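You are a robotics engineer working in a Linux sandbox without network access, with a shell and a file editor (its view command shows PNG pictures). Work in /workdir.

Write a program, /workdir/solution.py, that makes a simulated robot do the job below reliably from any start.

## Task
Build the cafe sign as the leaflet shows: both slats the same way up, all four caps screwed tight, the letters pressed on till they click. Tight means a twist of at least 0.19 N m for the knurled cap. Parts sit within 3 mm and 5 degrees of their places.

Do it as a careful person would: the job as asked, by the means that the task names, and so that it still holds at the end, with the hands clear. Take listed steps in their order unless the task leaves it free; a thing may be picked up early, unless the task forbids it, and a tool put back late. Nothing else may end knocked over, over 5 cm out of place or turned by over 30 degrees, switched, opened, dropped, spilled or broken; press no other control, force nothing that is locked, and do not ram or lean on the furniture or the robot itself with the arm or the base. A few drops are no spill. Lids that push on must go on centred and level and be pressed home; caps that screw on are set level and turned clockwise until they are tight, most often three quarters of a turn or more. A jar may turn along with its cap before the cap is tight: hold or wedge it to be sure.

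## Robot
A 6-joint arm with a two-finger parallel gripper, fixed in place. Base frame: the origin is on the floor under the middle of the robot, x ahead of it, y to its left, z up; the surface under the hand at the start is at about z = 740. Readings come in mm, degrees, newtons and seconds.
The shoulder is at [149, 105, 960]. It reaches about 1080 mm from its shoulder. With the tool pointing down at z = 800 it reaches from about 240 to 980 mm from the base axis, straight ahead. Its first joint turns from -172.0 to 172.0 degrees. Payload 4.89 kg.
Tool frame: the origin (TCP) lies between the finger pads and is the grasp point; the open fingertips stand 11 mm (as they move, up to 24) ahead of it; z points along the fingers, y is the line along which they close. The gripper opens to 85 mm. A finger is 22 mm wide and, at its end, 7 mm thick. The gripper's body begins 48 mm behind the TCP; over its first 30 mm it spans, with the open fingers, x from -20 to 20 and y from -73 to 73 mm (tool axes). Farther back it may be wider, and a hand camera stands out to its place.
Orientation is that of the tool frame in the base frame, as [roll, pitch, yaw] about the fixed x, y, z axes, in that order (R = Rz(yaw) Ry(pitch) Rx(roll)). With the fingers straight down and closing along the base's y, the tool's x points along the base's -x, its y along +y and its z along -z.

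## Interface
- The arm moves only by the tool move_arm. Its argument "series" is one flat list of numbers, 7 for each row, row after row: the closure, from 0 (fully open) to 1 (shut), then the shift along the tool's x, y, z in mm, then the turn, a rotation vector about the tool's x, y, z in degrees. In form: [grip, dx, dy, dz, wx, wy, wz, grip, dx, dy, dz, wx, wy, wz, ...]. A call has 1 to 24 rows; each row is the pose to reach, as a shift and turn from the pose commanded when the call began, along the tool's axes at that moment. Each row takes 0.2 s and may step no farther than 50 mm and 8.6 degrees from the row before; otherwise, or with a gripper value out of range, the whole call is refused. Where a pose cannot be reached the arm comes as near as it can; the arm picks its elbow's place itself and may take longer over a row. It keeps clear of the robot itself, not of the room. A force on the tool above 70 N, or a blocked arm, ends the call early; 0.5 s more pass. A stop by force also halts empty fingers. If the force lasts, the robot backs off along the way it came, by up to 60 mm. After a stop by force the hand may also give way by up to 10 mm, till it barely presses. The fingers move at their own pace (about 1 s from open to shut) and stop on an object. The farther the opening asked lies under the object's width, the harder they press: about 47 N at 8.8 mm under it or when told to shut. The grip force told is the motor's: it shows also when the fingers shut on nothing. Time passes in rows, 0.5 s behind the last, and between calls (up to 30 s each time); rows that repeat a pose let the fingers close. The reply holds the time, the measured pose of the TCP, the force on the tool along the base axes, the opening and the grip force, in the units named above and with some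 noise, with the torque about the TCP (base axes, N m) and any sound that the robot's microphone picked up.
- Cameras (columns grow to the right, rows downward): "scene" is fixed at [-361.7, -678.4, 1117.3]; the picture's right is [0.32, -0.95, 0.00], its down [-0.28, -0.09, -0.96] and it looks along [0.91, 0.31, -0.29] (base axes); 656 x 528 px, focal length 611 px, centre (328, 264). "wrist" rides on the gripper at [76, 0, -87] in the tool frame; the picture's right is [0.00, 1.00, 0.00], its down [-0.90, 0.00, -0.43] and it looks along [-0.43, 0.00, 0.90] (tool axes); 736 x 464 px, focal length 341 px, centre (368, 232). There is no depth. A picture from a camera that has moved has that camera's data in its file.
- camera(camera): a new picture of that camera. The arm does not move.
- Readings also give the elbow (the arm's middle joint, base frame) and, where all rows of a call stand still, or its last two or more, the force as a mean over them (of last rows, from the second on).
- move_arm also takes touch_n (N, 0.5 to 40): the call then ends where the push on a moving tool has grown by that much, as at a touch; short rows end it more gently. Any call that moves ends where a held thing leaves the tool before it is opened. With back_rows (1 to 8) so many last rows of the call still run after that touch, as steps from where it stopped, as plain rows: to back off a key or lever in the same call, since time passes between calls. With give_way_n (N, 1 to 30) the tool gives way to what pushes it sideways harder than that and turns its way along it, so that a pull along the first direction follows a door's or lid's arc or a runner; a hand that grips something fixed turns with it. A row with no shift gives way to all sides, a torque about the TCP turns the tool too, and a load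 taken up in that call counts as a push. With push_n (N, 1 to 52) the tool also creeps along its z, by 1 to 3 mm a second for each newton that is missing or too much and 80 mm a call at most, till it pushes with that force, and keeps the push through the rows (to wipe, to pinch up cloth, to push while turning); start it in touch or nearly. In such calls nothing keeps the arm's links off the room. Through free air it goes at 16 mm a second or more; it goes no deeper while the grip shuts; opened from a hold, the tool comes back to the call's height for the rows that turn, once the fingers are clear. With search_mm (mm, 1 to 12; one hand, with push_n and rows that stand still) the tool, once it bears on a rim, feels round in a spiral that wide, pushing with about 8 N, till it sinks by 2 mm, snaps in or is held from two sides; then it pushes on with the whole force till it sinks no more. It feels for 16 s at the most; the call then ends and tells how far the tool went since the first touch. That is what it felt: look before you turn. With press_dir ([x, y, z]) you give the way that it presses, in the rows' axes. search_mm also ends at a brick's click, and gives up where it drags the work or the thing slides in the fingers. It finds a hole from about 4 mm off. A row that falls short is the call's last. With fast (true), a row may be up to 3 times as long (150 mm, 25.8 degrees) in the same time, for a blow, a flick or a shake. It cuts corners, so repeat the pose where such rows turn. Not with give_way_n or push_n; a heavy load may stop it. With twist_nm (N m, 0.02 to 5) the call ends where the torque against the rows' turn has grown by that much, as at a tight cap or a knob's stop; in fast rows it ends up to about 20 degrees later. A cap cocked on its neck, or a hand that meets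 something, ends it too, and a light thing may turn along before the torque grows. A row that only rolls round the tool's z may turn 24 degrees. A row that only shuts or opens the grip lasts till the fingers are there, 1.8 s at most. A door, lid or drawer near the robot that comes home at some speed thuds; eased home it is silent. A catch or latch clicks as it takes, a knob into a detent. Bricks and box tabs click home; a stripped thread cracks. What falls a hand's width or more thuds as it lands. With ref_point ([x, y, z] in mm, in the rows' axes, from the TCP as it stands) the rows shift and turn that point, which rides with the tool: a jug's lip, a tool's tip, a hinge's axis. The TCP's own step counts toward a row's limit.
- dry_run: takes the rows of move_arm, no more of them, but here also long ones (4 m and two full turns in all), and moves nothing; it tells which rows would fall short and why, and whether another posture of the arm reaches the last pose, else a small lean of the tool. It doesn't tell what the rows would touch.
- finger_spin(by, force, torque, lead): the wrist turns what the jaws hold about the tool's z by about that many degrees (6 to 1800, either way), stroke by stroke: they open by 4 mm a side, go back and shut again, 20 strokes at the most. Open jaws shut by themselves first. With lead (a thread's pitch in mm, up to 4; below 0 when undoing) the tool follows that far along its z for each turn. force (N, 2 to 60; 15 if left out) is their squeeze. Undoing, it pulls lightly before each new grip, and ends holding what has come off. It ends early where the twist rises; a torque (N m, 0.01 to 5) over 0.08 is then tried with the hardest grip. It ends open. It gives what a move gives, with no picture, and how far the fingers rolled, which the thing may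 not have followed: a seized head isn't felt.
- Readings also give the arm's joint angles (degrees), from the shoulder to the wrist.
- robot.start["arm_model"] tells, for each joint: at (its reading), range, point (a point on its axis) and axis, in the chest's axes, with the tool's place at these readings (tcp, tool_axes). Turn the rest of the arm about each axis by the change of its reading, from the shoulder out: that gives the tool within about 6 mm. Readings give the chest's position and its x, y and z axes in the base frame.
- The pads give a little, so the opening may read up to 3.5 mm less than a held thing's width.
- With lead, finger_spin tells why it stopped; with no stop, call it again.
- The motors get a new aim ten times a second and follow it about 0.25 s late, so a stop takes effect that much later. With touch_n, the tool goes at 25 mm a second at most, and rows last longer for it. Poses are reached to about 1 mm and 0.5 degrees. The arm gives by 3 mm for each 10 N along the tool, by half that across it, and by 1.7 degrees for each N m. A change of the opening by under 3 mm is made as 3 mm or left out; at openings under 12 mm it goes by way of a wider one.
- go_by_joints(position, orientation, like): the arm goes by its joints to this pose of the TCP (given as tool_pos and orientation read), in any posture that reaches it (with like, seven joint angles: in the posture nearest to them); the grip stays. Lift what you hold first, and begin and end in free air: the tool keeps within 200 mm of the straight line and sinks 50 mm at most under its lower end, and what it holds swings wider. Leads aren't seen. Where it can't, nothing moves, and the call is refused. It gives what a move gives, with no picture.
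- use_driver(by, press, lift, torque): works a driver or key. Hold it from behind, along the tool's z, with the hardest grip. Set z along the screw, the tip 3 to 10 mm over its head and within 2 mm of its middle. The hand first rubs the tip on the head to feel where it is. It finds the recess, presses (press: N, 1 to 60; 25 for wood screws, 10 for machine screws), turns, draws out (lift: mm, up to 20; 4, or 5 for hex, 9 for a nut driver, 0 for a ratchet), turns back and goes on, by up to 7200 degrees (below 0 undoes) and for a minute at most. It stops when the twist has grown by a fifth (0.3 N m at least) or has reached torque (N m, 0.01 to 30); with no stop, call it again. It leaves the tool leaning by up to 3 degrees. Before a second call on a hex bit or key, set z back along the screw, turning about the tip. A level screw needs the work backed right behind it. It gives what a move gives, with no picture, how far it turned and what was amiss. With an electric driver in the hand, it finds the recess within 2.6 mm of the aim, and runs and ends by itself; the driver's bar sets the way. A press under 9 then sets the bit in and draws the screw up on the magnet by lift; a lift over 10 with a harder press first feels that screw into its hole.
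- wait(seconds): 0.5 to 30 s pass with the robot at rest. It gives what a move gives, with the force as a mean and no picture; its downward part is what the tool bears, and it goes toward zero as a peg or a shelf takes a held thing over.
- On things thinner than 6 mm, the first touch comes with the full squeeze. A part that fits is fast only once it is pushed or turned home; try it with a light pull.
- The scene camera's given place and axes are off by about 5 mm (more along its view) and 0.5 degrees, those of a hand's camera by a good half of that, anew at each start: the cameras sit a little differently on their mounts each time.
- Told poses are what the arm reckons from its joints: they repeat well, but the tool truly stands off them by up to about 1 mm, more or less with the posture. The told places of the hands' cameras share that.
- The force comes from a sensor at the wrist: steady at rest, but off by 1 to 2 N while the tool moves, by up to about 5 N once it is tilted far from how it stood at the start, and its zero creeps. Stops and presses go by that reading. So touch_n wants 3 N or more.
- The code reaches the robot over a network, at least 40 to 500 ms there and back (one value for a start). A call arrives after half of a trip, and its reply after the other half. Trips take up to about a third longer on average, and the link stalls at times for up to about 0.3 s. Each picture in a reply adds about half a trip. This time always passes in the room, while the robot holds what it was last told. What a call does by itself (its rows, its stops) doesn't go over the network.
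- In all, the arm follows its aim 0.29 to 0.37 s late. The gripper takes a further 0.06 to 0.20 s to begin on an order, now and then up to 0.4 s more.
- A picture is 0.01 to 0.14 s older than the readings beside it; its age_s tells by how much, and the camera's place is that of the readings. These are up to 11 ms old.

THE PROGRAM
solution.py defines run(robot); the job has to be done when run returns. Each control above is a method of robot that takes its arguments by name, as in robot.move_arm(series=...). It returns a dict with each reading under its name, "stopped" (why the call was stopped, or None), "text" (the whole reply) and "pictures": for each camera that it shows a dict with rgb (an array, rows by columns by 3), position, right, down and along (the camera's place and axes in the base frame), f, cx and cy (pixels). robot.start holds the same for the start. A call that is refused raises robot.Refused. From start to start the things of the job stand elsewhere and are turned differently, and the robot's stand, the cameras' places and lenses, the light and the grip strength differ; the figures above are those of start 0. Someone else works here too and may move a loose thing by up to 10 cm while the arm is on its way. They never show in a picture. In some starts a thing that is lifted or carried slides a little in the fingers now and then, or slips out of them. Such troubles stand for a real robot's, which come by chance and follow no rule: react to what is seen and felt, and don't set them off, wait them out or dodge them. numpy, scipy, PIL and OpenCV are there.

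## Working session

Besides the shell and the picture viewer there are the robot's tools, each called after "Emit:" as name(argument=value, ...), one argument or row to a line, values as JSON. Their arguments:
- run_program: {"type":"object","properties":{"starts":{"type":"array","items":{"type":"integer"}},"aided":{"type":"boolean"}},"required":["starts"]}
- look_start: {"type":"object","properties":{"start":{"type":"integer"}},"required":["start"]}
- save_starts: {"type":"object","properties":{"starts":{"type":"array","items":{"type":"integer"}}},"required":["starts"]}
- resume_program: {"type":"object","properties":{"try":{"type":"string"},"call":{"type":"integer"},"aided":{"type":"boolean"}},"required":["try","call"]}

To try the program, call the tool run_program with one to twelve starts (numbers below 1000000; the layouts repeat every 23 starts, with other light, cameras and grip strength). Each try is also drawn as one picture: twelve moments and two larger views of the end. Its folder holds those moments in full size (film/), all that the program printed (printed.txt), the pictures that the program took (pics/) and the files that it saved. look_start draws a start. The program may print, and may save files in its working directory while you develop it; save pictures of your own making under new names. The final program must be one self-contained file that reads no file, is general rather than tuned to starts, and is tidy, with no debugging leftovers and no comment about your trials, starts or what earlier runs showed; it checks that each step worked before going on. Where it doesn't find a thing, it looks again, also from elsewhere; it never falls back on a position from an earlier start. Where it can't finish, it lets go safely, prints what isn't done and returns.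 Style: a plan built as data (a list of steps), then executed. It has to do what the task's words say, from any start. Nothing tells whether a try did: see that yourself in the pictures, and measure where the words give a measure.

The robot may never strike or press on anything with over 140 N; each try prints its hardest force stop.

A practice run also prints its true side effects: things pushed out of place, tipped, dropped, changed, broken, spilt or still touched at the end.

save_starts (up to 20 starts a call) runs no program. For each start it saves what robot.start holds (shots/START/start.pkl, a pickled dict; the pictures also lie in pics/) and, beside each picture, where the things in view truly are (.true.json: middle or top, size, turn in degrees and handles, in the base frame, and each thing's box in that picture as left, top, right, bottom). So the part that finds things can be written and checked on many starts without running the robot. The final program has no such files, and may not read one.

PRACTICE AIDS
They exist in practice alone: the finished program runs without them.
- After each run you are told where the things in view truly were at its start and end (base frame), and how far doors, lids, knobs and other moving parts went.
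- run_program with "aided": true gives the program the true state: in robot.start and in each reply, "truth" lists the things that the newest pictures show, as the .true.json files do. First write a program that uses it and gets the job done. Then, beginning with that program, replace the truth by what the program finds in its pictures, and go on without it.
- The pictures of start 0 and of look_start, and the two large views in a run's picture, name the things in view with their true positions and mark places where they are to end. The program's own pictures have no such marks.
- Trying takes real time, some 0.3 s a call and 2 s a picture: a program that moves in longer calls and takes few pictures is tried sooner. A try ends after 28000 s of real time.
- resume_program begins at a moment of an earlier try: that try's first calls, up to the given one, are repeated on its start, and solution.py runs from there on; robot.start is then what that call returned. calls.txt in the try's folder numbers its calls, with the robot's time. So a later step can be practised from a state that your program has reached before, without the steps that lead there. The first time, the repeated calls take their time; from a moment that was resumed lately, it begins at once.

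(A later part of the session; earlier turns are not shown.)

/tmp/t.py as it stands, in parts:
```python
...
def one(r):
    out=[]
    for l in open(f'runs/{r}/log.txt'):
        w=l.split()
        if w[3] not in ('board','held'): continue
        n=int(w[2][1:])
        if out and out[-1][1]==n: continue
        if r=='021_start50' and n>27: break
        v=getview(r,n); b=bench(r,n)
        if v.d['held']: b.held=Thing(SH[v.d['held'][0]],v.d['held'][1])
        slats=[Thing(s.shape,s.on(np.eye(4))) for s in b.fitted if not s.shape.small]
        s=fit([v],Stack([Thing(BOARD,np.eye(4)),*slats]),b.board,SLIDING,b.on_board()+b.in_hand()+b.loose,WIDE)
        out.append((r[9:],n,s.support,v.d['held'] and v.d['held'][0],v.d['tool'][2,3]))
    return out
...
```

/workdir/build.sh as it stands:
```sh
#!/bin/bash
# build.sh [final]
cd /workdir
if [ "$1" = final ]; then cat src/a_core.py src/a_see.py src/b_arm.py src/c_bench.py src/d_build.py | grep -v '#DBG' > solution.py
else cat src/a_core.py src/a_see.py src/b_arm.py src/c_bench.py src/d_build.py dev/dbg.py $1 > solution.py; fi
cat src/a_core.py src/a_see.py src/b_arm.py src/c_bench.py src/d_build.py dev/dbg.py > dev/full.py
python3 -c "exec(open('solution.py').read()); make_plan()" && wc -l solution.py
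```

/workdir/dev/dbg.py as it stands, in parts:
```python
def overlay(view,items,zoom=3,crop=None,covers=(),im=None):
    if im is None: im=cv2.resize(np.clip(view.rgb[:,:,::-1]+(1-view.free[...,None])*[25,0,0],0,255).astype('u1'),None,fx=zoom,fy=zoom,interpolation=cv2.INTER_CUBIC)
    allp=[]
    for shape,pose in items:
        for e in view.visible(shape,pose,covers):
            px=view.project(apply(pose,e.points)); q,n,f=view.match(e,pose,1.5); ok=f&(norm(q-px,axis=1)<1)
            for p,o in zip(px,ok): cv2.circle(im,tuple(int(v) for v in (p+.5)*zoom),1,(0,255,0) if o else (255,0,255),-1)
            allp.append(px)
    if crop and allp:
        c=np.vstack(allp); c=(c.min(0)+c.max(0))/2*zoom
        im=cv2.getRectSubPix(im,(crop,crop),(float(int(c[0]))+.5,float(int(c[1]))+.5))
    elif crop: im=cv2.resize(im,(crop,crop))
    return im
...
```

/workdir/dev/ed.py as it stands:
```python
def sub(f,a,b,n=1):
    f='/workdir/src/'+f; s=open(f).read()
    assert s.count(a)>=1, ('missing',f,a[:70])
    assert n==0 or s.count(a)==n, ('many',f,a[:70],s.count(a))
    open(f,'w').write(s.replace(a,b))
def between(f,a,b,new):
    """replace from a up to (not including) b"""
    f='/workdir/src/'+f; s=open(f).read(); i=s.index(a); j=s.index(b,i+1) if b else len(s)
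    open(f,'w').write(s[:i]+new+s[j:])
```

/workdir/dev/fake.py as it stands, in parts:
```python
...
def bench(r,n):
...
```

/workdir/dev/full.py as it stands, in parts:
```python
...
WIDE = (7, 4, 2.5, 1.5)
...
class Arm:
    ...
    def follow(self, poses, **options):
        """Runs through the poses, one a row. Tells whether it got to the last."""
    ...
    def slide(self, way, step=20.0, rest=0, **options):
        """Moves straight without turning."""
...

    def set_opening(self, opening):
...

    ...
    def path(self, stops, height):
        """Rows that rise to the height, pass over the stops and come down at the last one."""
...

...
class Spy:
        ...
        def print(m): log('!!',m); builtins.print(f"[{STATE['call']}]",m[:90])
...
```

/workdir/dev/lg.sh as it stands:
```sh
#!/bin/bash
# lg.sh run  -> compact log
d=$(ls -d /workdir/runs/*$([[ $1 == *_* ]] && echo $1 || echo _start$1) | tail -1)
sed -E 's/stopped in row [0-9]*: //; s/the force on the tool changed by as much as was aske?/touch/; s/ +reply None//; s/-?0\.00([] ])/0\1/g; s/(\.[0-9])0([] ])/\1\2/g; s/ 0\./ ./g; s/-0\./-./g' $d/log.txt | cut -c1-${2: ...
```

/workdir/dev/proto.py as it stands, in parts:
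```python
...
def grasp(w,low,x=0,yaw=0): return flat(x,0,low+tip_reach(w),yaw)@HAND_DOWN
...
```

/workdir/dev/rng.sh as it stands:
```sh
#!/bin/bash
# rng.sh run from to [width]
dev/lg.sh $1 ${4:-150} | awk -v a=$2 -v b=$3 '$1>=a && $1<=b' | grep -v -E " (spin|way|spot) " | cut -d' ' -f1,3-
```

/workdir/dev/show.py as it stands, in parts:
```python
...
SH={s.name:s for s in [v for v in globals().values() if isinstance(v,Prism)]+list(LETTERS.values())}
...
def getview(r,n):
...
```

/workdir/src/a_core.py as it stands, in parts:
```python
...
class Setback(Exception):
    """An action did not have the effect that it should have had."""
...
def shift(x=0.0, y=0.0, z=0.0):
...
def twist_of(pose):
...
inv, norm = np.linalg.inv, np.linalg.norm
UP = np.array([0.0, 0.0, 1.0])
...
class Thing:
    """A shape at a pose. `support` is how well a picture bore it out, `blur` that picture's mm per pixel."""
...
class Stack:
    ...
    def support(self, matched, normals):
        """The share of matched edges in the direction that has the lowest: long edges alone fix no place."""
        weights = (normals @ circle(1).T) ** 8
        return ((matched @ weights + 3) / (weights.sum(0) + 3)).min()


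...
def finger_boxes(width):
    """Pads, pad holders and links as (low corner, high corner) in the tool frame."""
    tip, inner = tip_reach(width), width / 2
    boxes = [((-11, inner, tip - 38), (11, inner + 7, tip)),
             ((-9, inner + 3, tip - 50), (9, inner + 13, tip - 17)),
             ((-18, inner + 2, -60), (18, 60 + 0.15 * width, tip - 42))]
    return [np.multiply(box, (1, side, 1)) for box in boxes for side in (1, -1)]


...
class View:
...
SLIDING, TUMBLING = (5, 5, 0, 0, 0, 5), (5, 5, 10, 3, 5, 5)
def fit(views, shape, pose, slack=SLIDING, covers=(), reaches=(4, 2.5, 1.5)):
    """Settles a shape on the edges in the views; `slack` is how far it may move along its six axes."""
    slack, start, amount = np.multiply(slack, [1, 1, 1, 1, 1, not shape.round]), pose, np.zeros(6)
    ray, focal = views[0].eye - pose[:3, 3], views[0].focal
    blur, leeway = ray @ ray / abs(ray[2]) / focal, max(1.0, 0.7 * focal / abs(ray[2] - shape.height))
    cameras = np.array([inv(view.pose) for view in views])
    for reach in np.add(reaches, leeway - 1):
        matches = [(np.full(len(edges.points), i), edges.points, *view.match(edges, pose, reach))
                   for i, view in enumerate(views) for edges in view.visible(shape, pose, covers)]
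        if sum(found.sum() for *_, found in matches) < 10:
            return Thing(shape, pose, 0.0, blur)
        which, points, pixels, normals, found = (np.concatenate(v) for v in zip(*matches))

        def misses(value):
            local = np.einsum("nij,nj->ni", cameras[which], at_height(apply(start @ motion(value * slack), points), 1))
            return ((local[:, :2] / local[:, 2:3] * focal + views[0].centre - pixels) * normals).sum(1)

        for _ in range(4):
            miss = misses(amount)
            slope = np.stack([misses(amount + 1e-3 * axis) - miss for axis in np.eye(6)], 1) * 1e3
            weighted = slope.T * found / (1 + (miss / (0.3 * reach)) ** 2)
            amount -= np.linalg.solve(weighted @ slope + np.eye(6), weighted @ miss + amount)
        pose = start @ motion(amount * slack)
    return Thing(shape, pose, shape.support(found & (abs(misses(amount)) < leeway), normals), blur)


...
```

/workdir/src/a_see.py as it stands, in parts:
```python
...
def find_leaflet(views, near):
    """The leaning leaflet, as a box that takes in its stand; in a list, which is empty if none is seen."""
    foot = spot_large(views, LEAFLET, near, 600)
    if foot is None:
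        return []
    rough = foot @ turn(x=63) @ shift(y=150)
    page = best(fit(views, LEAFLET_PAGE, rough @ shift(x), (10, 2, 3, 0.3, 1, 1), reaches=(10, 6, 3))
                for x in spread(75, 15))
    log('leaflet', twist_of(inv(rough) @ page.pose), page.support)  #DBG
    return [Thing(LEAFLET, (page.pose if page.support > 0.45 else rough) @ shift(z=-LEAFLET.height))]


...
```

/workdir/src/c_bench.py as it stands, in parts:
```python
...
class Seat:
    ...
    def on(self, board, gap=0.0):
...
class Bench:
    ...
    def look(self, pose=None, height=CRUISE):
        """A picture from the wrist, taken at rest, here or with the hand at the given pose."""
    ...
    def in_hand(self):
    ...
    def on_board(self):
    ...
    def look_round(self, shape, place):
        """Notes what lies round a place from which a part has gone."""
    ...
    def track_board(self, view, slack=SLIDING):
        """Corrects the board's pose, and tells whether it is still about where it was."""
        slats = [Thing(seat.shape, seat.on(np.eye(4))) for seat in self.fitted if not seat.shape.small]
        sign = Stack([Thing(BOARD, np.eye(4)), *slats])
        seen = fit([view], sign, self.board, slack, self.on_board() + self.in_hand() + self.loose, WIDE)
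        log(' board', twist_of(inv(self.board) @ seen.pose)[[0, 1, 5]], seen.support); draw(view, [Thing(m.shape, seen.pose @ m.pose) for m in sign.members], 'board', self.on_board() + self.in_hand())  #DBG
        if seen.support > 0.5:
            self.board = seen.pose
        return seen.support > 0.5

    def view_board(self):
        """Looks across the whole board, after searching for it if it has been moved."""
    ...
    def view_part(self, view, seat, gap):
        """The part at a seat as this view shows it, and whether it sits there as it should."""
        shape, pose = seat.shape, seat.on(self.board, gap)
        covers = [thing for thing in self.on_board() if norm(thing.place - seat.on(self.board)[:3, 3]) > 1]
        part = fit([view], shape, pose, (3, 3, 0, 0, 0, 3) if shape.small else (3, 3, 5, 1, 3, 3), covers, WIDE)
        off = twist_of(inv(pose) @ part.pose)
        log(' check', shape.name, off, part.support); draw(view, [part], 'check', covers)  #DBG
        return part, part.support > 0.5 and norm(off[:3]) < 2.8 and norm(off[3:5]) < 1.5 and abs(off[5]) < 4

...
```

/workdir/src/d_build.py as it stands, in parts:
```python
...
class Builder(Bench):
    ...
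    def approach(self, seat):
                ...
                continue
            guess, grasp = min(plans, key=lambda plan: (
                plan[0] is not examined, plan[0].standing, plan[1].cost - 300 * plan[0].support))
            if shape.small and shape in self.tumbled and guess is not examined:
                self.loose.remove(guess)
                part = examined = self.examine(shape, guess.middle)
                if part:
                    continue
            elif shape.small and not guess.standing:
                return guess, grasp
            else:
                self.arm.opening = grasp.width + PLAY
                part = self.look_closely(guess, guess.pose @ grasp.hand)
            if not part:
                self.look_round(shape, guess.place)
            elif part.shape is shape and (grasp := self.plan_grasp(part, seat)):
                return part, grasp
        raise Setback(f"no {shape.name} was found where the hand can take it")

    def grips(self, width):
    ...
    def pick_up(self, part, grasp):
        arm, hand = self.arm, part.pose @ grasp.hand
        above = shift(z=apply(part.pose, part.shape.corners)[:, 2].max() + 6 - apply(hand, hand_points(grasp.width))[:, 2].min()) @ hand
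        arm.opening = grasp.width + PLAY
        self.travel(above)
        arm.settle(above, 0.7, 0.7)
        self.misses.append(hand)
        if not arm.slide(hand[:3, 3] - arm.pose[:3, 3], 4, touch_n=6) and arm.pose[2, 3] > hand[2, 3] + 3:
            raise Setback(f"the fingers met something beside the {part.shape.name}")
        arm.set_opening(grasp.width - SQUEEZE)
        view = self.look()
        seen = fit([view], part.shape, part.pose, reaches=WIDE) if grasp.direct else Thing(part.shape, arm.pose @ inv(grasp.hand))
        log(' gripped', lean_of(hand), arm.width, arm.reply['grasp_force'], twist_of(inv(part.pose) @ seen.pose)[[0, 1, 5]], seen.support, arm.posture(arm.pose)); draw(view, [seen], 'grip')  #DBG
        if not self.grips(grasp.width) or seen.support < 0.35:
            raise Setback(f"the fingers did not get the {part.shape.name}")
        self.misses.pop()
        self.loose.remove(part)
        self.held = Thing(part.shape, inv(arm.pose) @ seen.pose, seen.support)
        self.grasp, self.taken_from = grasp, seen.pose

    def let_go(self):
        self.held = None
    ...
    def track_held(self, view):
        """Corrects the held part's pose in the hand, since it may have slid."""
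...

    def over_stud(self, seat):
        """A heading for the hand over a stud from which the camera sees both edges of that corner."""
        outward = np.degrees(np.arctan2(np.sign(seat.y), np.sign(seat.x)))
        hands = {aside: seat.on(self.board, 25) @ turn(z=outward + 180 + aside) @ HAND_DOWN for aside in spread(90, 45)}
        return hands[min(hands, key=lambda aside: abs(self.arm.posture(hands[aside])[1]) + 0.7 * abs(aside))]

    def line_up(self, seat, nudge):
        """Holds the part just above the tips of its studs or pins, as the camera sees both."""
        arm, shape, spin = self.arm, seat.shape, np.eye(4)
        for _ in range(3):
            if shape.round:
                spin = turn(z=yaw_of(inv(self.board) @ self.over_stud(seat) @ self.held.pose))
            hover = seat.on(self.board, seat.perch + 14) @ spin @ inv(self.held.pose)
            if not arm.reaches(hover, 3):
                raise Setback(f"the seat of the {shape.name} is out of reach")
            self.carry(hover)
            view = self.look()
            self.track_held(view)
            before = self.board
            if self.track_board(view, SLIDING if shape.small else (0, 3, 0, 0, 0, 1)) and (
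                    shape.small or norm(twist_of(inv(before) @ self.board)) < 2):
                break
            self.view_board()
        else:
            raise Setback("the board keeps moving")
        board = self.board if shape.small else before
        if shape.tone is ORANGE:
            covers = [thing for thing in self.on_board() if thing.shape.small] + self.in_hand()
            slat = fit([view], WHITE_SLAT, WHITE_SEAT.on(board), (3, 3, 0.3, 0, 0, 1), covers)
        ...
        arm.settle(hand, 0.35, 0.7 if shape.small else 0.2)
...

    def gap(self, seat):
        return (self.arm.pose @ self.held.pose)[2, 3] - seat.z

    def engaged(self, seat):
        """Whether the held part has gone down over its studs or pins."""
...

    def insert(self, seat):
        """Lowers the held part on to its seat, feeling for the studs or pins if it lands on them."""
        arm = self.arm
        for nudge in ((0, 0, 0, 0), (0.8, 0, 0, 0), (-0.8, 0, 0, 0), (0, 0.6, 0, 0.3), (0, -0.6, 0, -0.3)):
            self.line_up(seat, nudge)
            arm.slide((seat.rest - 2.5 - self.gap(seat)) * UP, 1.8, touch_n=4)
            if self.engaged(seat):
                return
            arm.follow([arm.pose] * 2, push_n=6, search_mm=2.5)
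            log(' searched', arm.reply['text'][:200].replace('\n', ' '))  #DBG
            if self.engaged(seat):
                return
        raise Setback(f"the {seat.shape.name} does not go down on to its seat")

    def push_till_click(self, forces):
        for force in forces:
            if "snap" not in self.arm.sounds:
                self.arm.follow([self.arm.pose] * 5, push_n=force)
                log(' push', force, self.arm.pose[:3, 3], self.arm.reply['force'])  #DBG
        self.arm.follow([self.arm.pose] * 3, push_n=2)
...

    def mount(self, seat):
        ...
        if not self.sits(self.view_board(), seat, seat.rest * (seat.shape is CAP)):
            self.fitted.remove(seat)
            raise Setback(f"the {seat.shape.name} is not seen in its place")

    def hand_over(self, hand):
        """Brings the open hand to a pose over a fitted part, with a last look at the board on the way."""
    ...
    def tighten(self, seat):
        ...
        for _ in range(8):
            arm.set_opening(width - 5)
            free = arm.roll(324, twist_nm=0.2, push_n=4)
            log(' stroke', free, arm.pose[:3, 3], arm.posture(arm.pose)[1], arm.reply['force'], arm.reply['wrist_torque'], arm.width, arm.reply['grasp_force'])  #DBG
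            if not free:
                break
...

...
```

```bash
cd /workdir && export OMP_NUM_THREADS=1 OPENBLAS_NUM_THREADS=1; sed -i 's/(p+.5)\*zoom),1,(0,255,0)/(p+.5)*zoom),2,(0,255,0)/' dev/dbg.py; ./build.sh; python3 dev/show.py 3 0.42 59:24 016_start15:25 57:23 77:21 55:65 57:145
```

```text
1708 solution.py
```

View /workdir/dev/a.jpg

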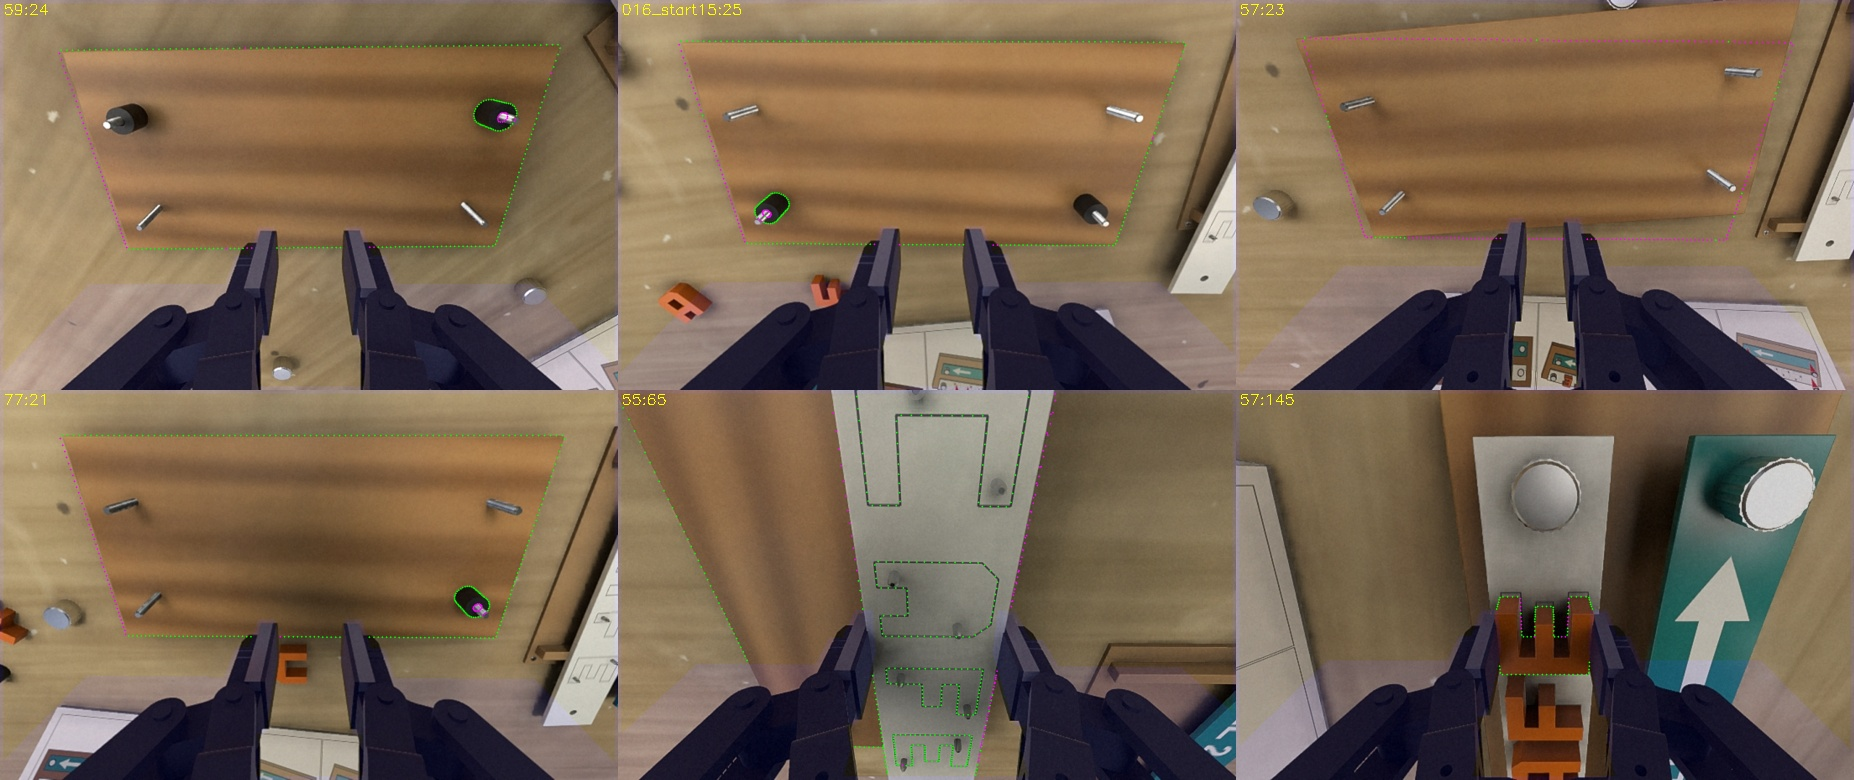

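```bash
cd /workdir && export OMP_NUM_THREADS=1 OPENBLAS_NUM_THREADS=1; cat > /tmp/e.py <<'E'
exec(open('/workdir/dev/ed.py').read())
sub('a_core.py','(abs(misses(amount)) < leeway)','(abs(misses(amount)) < reach - 0.5)')
sub('a_see.py','page.support > 0.45','page.support > 0.5')
E
python3 /tmp/e.py; ./build.sh; sed -i 's/b.loose,WIDE)/b.loose,(7,4,3))/; s/if s<.5/if s<.55/' /tmp/t.py; cp /tmp/t.py dev/t12.py; python3 dev/t12.py
```

```text
1708 solution.py
685 [  7  10   4   2  13   7   9  20  47 566]
11:17 0.00 None z161 | 11:20 0.00 None z159 | 11:63 0.22 teal slat z78 | 11:79 0.44 cap z91 | 11:80 0.47 cap z160 | 11:82 0.54 cap z160 | 11:83 0.50 cap z91 | 11:84 0.49 cap z160 | 11:85 0.53 cap z91 | 11:86 0.51 cap z160 | 11:89 0.46 cap z93 | 11:90 0.49 cap z160 | 11:91 0.46 cap z94 | 11:92 0.51 cap z160 | 11:93 0.46 cap z94 | 11:94 0.48 cap z160 | 11:97 0.49 cap z94 | 11:98 0.48 cap z159 | 11:99 0.46 cap z94 | 11:100 0.47 cap z160 | 11:101 0.51 cap z91 | 11:102 0.51 cap z160 | 15:37 0.38 white slat z61 | 48:17 0.09 None z160 | 48:44 0.23 white slat z77 | 50:17 0.10 None z160 | 50:20 0.16 spacer z93 | 50:21 0.11 spacer z79 | 50:22 0.14 spacer z70 | 50:23 0.10 spacer z93 | 50:24 0.13 spacer z79 | 50:25 0.07 None z160 | 50:26 0.10 None z120 | 50:27 0.09 None z120 | 53:76 0.24 teal slat z78 | 55:63 0.14 white slat z77 | 55:65 0.09 white slat z76 | 55:67 0.11 white slat z77 | 57:17 0.08 None z161 | 57:20 0.21 None z160 | 57:23 0.14 None z160 | 57:26 0.32 None z161
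```

```bash
cd /workdir && export OMP_NUM_THREADS=1 OPENBLAS_NUM_THREADS=1; python3 dev/show.py 3 0.42 016_start11:79 016_start11:80 48:44; dev/rng.sh 016_start11 360 400 130 | grep -v stroke | head -12; dev/rng.sh 55 235 290 130 | head -40
```

```text
361 p78  held [0 0 -.42 0 0 0] .75 [0.27 .07 -.05 .34 -1.51 0] .79
361 p78  gap 6.28 [0.7 -1.1 1.4] [0.1 .18 -.02]
364 p79  held [0.03 -.08 .36 0 0 0] .9 [-.24 .12 .51 1.13 .67 0] .90
364 p79  board [0.91 .61 .22] .34
367 p80  board [-2.1 2.44 -.29] .49
373 p82  board [0.07 -.49 .23] .54
376 p83  held [0.01 -.04 .05 0 0 0] .9 [0.01 .02 -.04 .29 .23 0] .90
376 p83  board [2.91 -1.74 .2] .27
379 p84  board [0.08 .13 .05] .54
382 p85  held [-.04 .07 .33 0 0 0] .77 [-.97 .5 1.14 1.42 .89 0] .92
382 p85  board [2.79 -1.87 .24] .28
385 p86  board [-.32 -.28 0] .54
236 p61  slat teal slat [320.18 945.89 16.0 0 0 42.5] .84
236 p61  slat white slat [365.7 877.82 16.0 0 0 43.77] 1.00
236 p61  approach white slat [365.06 878.02 16.0] 7.5 [[white slat [0.65 -.21 0] 1.0]]
241 p62  gripped 7.5 52.0 50.8 [-.14 -.28 .03] 1.0 [25.41 -19.08]
244 p63  held [0.05 .01 -.09 -.01 .08 .04] 1.0 [0.03 .01 -.08 -.01 .09 .04] 1.00
244 p63  board [0 1.2 .06] .48
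247 p64  board [0.09 .3 0] .94
250 p65  held [0 -.01 0 -.05 -.05 .03] 1.0 [0.01 -.01 -.01 -.06 -.05 .03] 1.00
250 p65  board [0 .6 .01] .46
253 p66  board [-.27 -.25 .01] .88
256 p67  held [-.01 0 -.01 0 .05 .04] 1.0 [-.01 0 -.01 0 .04 .04] 1.00
256 p67  board [0 .95 .02] .52
259 p67  lined [0.29 .11 17.7 .14 -.02 -.07] [230.57 -9.46]
260 p67 touch [374.2 653.8 788.8] [-.5 .8 .8] [-.15 -.05 0] 51.50
260 p67  gap .1 [-.5 .8 .8] [-.15 -.05 0]
264 p68  board [0.41 -.87 -.06] .97
264 p68  check white slat [0.02 -.28 -.49 -.25 .05 .04] 1.00
264 p68 STEP lay the teal slat on the lower studs
267 p69  slat teal slat [320.36 945.87 16.0 0 0 42.24] 1.00
267 p69  approach teal slat [320.18 945.89 16.0] 22.5 [[teal slat [0.17 -.02 0] 1.0]]
272 p70  gripped 22.5 52.0 51.4 [0.01 .18 0] 1.0 [19.31 -25.43]
275 p71  held [0.85 -.02 -.81 -.11 -.07 .04] 1.0 [0.27 -.01 -.46 -.39 .05 .04] 1.00
275 p71  board [0 -.35 -.12] .98
284 p71  lined [-.52 .07 17.58 -.11 .03 .11] [314.37 -2.9]
285 p71 touch [428.2 594.8 798.2] [-.9 .8 0] [-.12 -.1 -.06] 52.00
287 p72  held [-.01 0 .07 0 -.06 -.08] 1.0 [0 0 .07 0 -.06 -.08] 1.00
287 p72  gap 7.76 [-.4 1.2 -.5] [-.1 -.11 -.05]
288 p72 it sank and bears again, or is held from two sides;  [431.7 601.2 789.9] [-2.1 .8 1.1] [-.04 -.29 -.02] 52.00
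288 p72  searched time_s: 534.4 tool_pos: [431.7, 601.2, 789.9] orientation: [-178.8, 22.6, -134.1] force: [-2.1, .8, 1.1] me
288 p72  gap -.64 [-2.1 .8 1.1] [-.04 -.29 -.02]
```

View /workdir/dev/a.jpg

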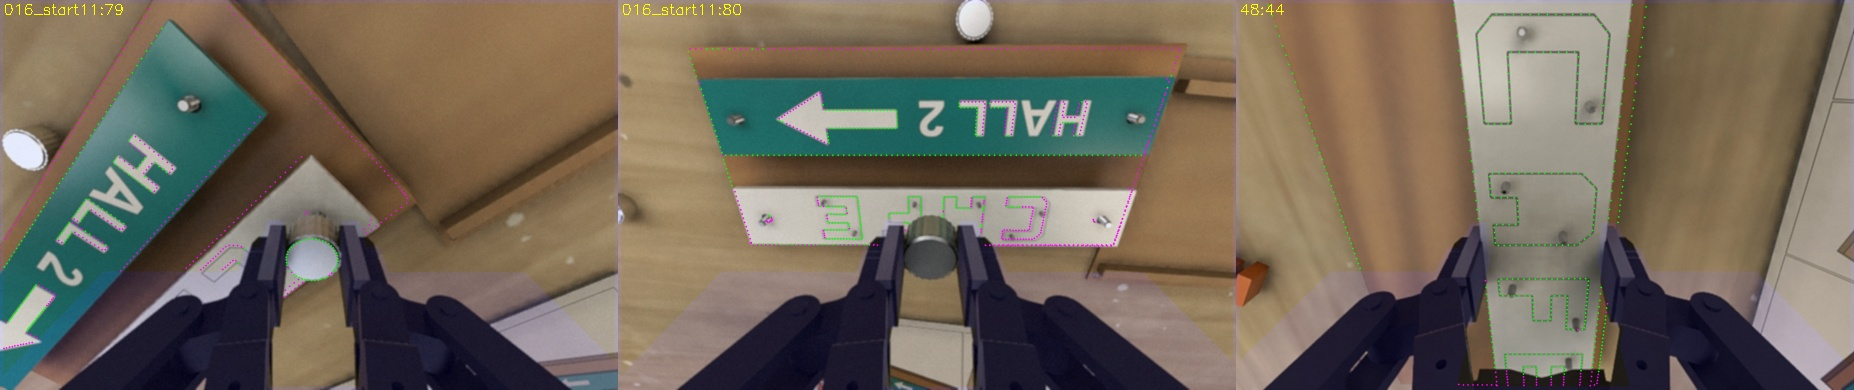

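```bash
cd /workdir && export OMP_NUM_THREADS=1 OPENBLAS_NUM_THREADS=1; cat > /tmp/e.py <<'E'
exec(open('/workdir/dev/ed.py').read())
sub('a_core.py','''    """Pads, pad holders and links as''','''    """Pads, pad holders, links and palm as''')
sub('a_core.py','''tip - 42))]''','''tip - 42)),
             ((-20, 0, -60), (20, 40, -48))]''')
sub('a_core.py','(matched @ weights + 3) / (weights.sum(0) + 3)','(matched @ weights + 5) / (weights.sum(0) + 5)')
sub('c_bench.py','''        seen = fit([view], sign, self.board, slack, self.on_board() + self.in_hand() + self.loose, WIDE)
''','''        held = [Thing(thing.shape, thing.pose @ shift(y=y)) for thing in self.in_hand() for y in (-3, 3)]
        seen = fit([view], sign, self.board, slack, self.on_board() + held + self.loose, (7, 4, 3))
''')
sub('c_bench.py','''norm(off[:3]) < 2.8 and norm(off[3:5]) < 1.5 and abs(off[5]) < 4''','''norm(off[:3]) < 2.8 and all(abs(off[3:]) < (4, 1.2, 4))''')

between('d_build.py','''    def line_up(''','''    def line_up(self, seat, nudge):
        """Holds''','') if False else None
sub('d_build.py','''            view = self.look()
            self.track_held(view)
            before = self.board
            if self.track_board(view, SLIDING if shape.small else (0, 3, 0, 0, 0, 1)) and (
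                    shape.small or norm(twist_of(inv(before) @ self.board)) < 2):
                break
            self.view_board()
        else:
            raise Setback("the board keeps moving")
        board = self.board if shape.small else before
''','''            view = self.look()
            if self.track_both(view):
                break
            self.view_board()
        else:
            raise Setback("the board keeps moving")
        board = self.board
''')
sub('d_build.py','''    def over_stud(''','''    def track_both(self, view):
        """Follows the held part and tells whether the board is still there. A slat hides most of the board."""
        self.track_held(view)
        if self.held.shape.small:
            return self.track_board(view)
        before = self.board
        there = self.track_board(view, (0, 3, 0, 0, 0, 1)) and norm(twist_of(inv(before) @ self.board)) < 3
        self.board = before
        return there

    def over_stud(''')
between('d_build.py','''    def engaged(''','''    def push_till_click''','''    def insert(self, seat):
        """Lowers the held part on to its seat, feeling for the studs or pins if it lands on them."""
        arm = self.arm
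        for nudge in ((0, 0, 0, 0), (0.8, 0, 0, 0), (-0.8, 0, 0, 0), (0, 0.6, 0, 0.3), (0, -0.6, 0, -0.3)):
            self.line_up(seat, nudge)
            arm.slide((seat.rest - 2.5 - self.offset(seat)[2]) * UP, 1.8, touch_n=4)
            for searched in (False, True):
                there = self.track_both(self.look())
                *aside, gap = self.offset(seat)
                log(' gap', gap, aside, there, arm.reply['force'], arm.reply['wrist_torque'])  #DBG
                if not there or norm(aside) > 6:
                    break
                if gap < min(seat.rest + 3, (seat.rest + seat.perch) / 2):
                    return
                if not searched:
                    arm.follow([arm.pose] * 2, push_n=6, search_mm=2.5)
        raise Setback(f"the {seat.shape.name} does not go down on to its seat")

''')
sub('d_build.py','''    def gap(self, seat):
        return (self.arm.pose @ self.held.pose)[2, 3] - seat.z
''','''    def offset(self, seat):
        """How far the held part is from its seat, along the board's axes."""
        return (inv(seat.on(self.board)) @ self.arm.pose @ self.held.pose)[:3, 3]
''')
sub('d_build.py','''            self.fitted.remove(seat)
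            raise''','''            self.fitted.remove(seat)
            self.tumbled.add(seat.shape)
            self.look_round(seat.shape, seat.on(self.board)[:3, 3])
            raise''')
sub('d_build.py','''            elif shape.small and not guess.standing:
                return guess, grasp
''','''            elif guess is examined and not grasp.direct:
                return guess, grasp
''')
sub('d_build.py','''                self.look_round(shape, guess.place)
''','''                self.look_round(shape, guess.place)
                self.tumbled.add(shape)
''')
sub('d_build.py','''            arm.set_opening(width - 5)
''','''            arm.set_opening(width - 5)
            if not self.grips(width):
                raise Setback("the fingers did not get the cap")
''')
E
python3 /tmp/e.py; ./build.sh; cat > dev/t12.py <<'E'
exec(open('dev/fake.py').read())
import os
def one(r):
    global log
    out=[]
    for l in open(f'runs/{r}/log.txt'):
        w=l.split()
        if w[3] not in ('board','held'): continue
        n=int(w[2][1:])
        if out and out[-1][1]==n: continue
        if r=='021_start50' and n>27: break
        v=getview(r,n); b=bench(r,n); S=[]
        if v.d['held']: b.held=Thing(SH[v.d['held'][0]],v.d['held'][1])
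        log=lambda *a:S.append(a)
        b.track_board(v,(0,3,0,0,0,1) if b.held and not b.held.shape.small else SLIDING)
        out.append((r[9:],n,S[-1][2],v.d['held'] and v.d['held'][0],v.d['tool'][2,3],norm(S[-1][1])))
    return out
from multiprocessing import Pool
cv2.setNumThreads(1)
rs=[os.path.basename(os.path.dirname(f)) for f in sorted(glob.glob('runs/021*/views.pkl')+glob.glob('runs/016*/views.pkl')) if '016_start11' not in f]
R=sum(Pool(2).map(one,rs),[]); print(len(R),np.histogram([x[2] for x in R],np.arange(0,1.01,.1))[0])
print(' | '.join(f'{a}:{n} {s:.2f} {h} z{z:.0f} d{d:.1f}' for a,n,s,h,z,d in R if s<.65 or (h and 'slat' in h and d>2)))
E
python3 dev/t12.py
```

```text
1719 solution.py
623 [  1  11   1   1   1   0   5  12  35 556]
15:37 0.43 white slat z61 d1.0 | 48:17 0.11 None z160 d3.2 | 50:17 0.13 None z160 d4.8 | 50:20 0.19 spacer z93 d0.8 | 50:21 0.15 spacer z79 d1.2 | 50:22 0.18 spacer z70 d1.0 | 50:23 0.14 spacer z93 d1.1 | 50:24 0.17 spacer z79 d2.2 | 50:25 0.11 None z160 d0.8 | 50:26 0.15 None z120 d1.8 | 50:27 0.13 None z120 d1.1 | 57:17 0.09 None z161 d3.9 | 57:20 0.22 None z160 d3.0 | 57:23 0.15 None z160 d2.6 | 57:26 0.33 None z161 d4.4
```

```bash
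cd /workdir && export OMP_NUM_THREADS=1 OPENBLAS_NUM_THREADS=1; cat > /tmp/e.py <<'E'
exec(open('/workdir/dev/ed.py').read())
sub('d_build.py','''                if not there or norm(aside) > 6:
''','''                if norm(aside) > 6 or not (there or any(nudge)):
''')
E
python3 /tmp/e.py; ./build.sh; grep -h stroke runs/021*/log.txt | awk '{print $NF}' | sort -n | sed -n '1p;$p'; python3 -c "print([(n,n%23) for n in (73,81,83,86,87,89,91,92,95,97,108,102)])"
```

```text
1719 solution.py
17.10
31.90
[(73, 4), (81, 12), (83, 14), (86, 17), (87, 18), (89, 20), (91, 22), (92, 0), (95, 3), (97, 5), (108, 16), (102, 10)]
```

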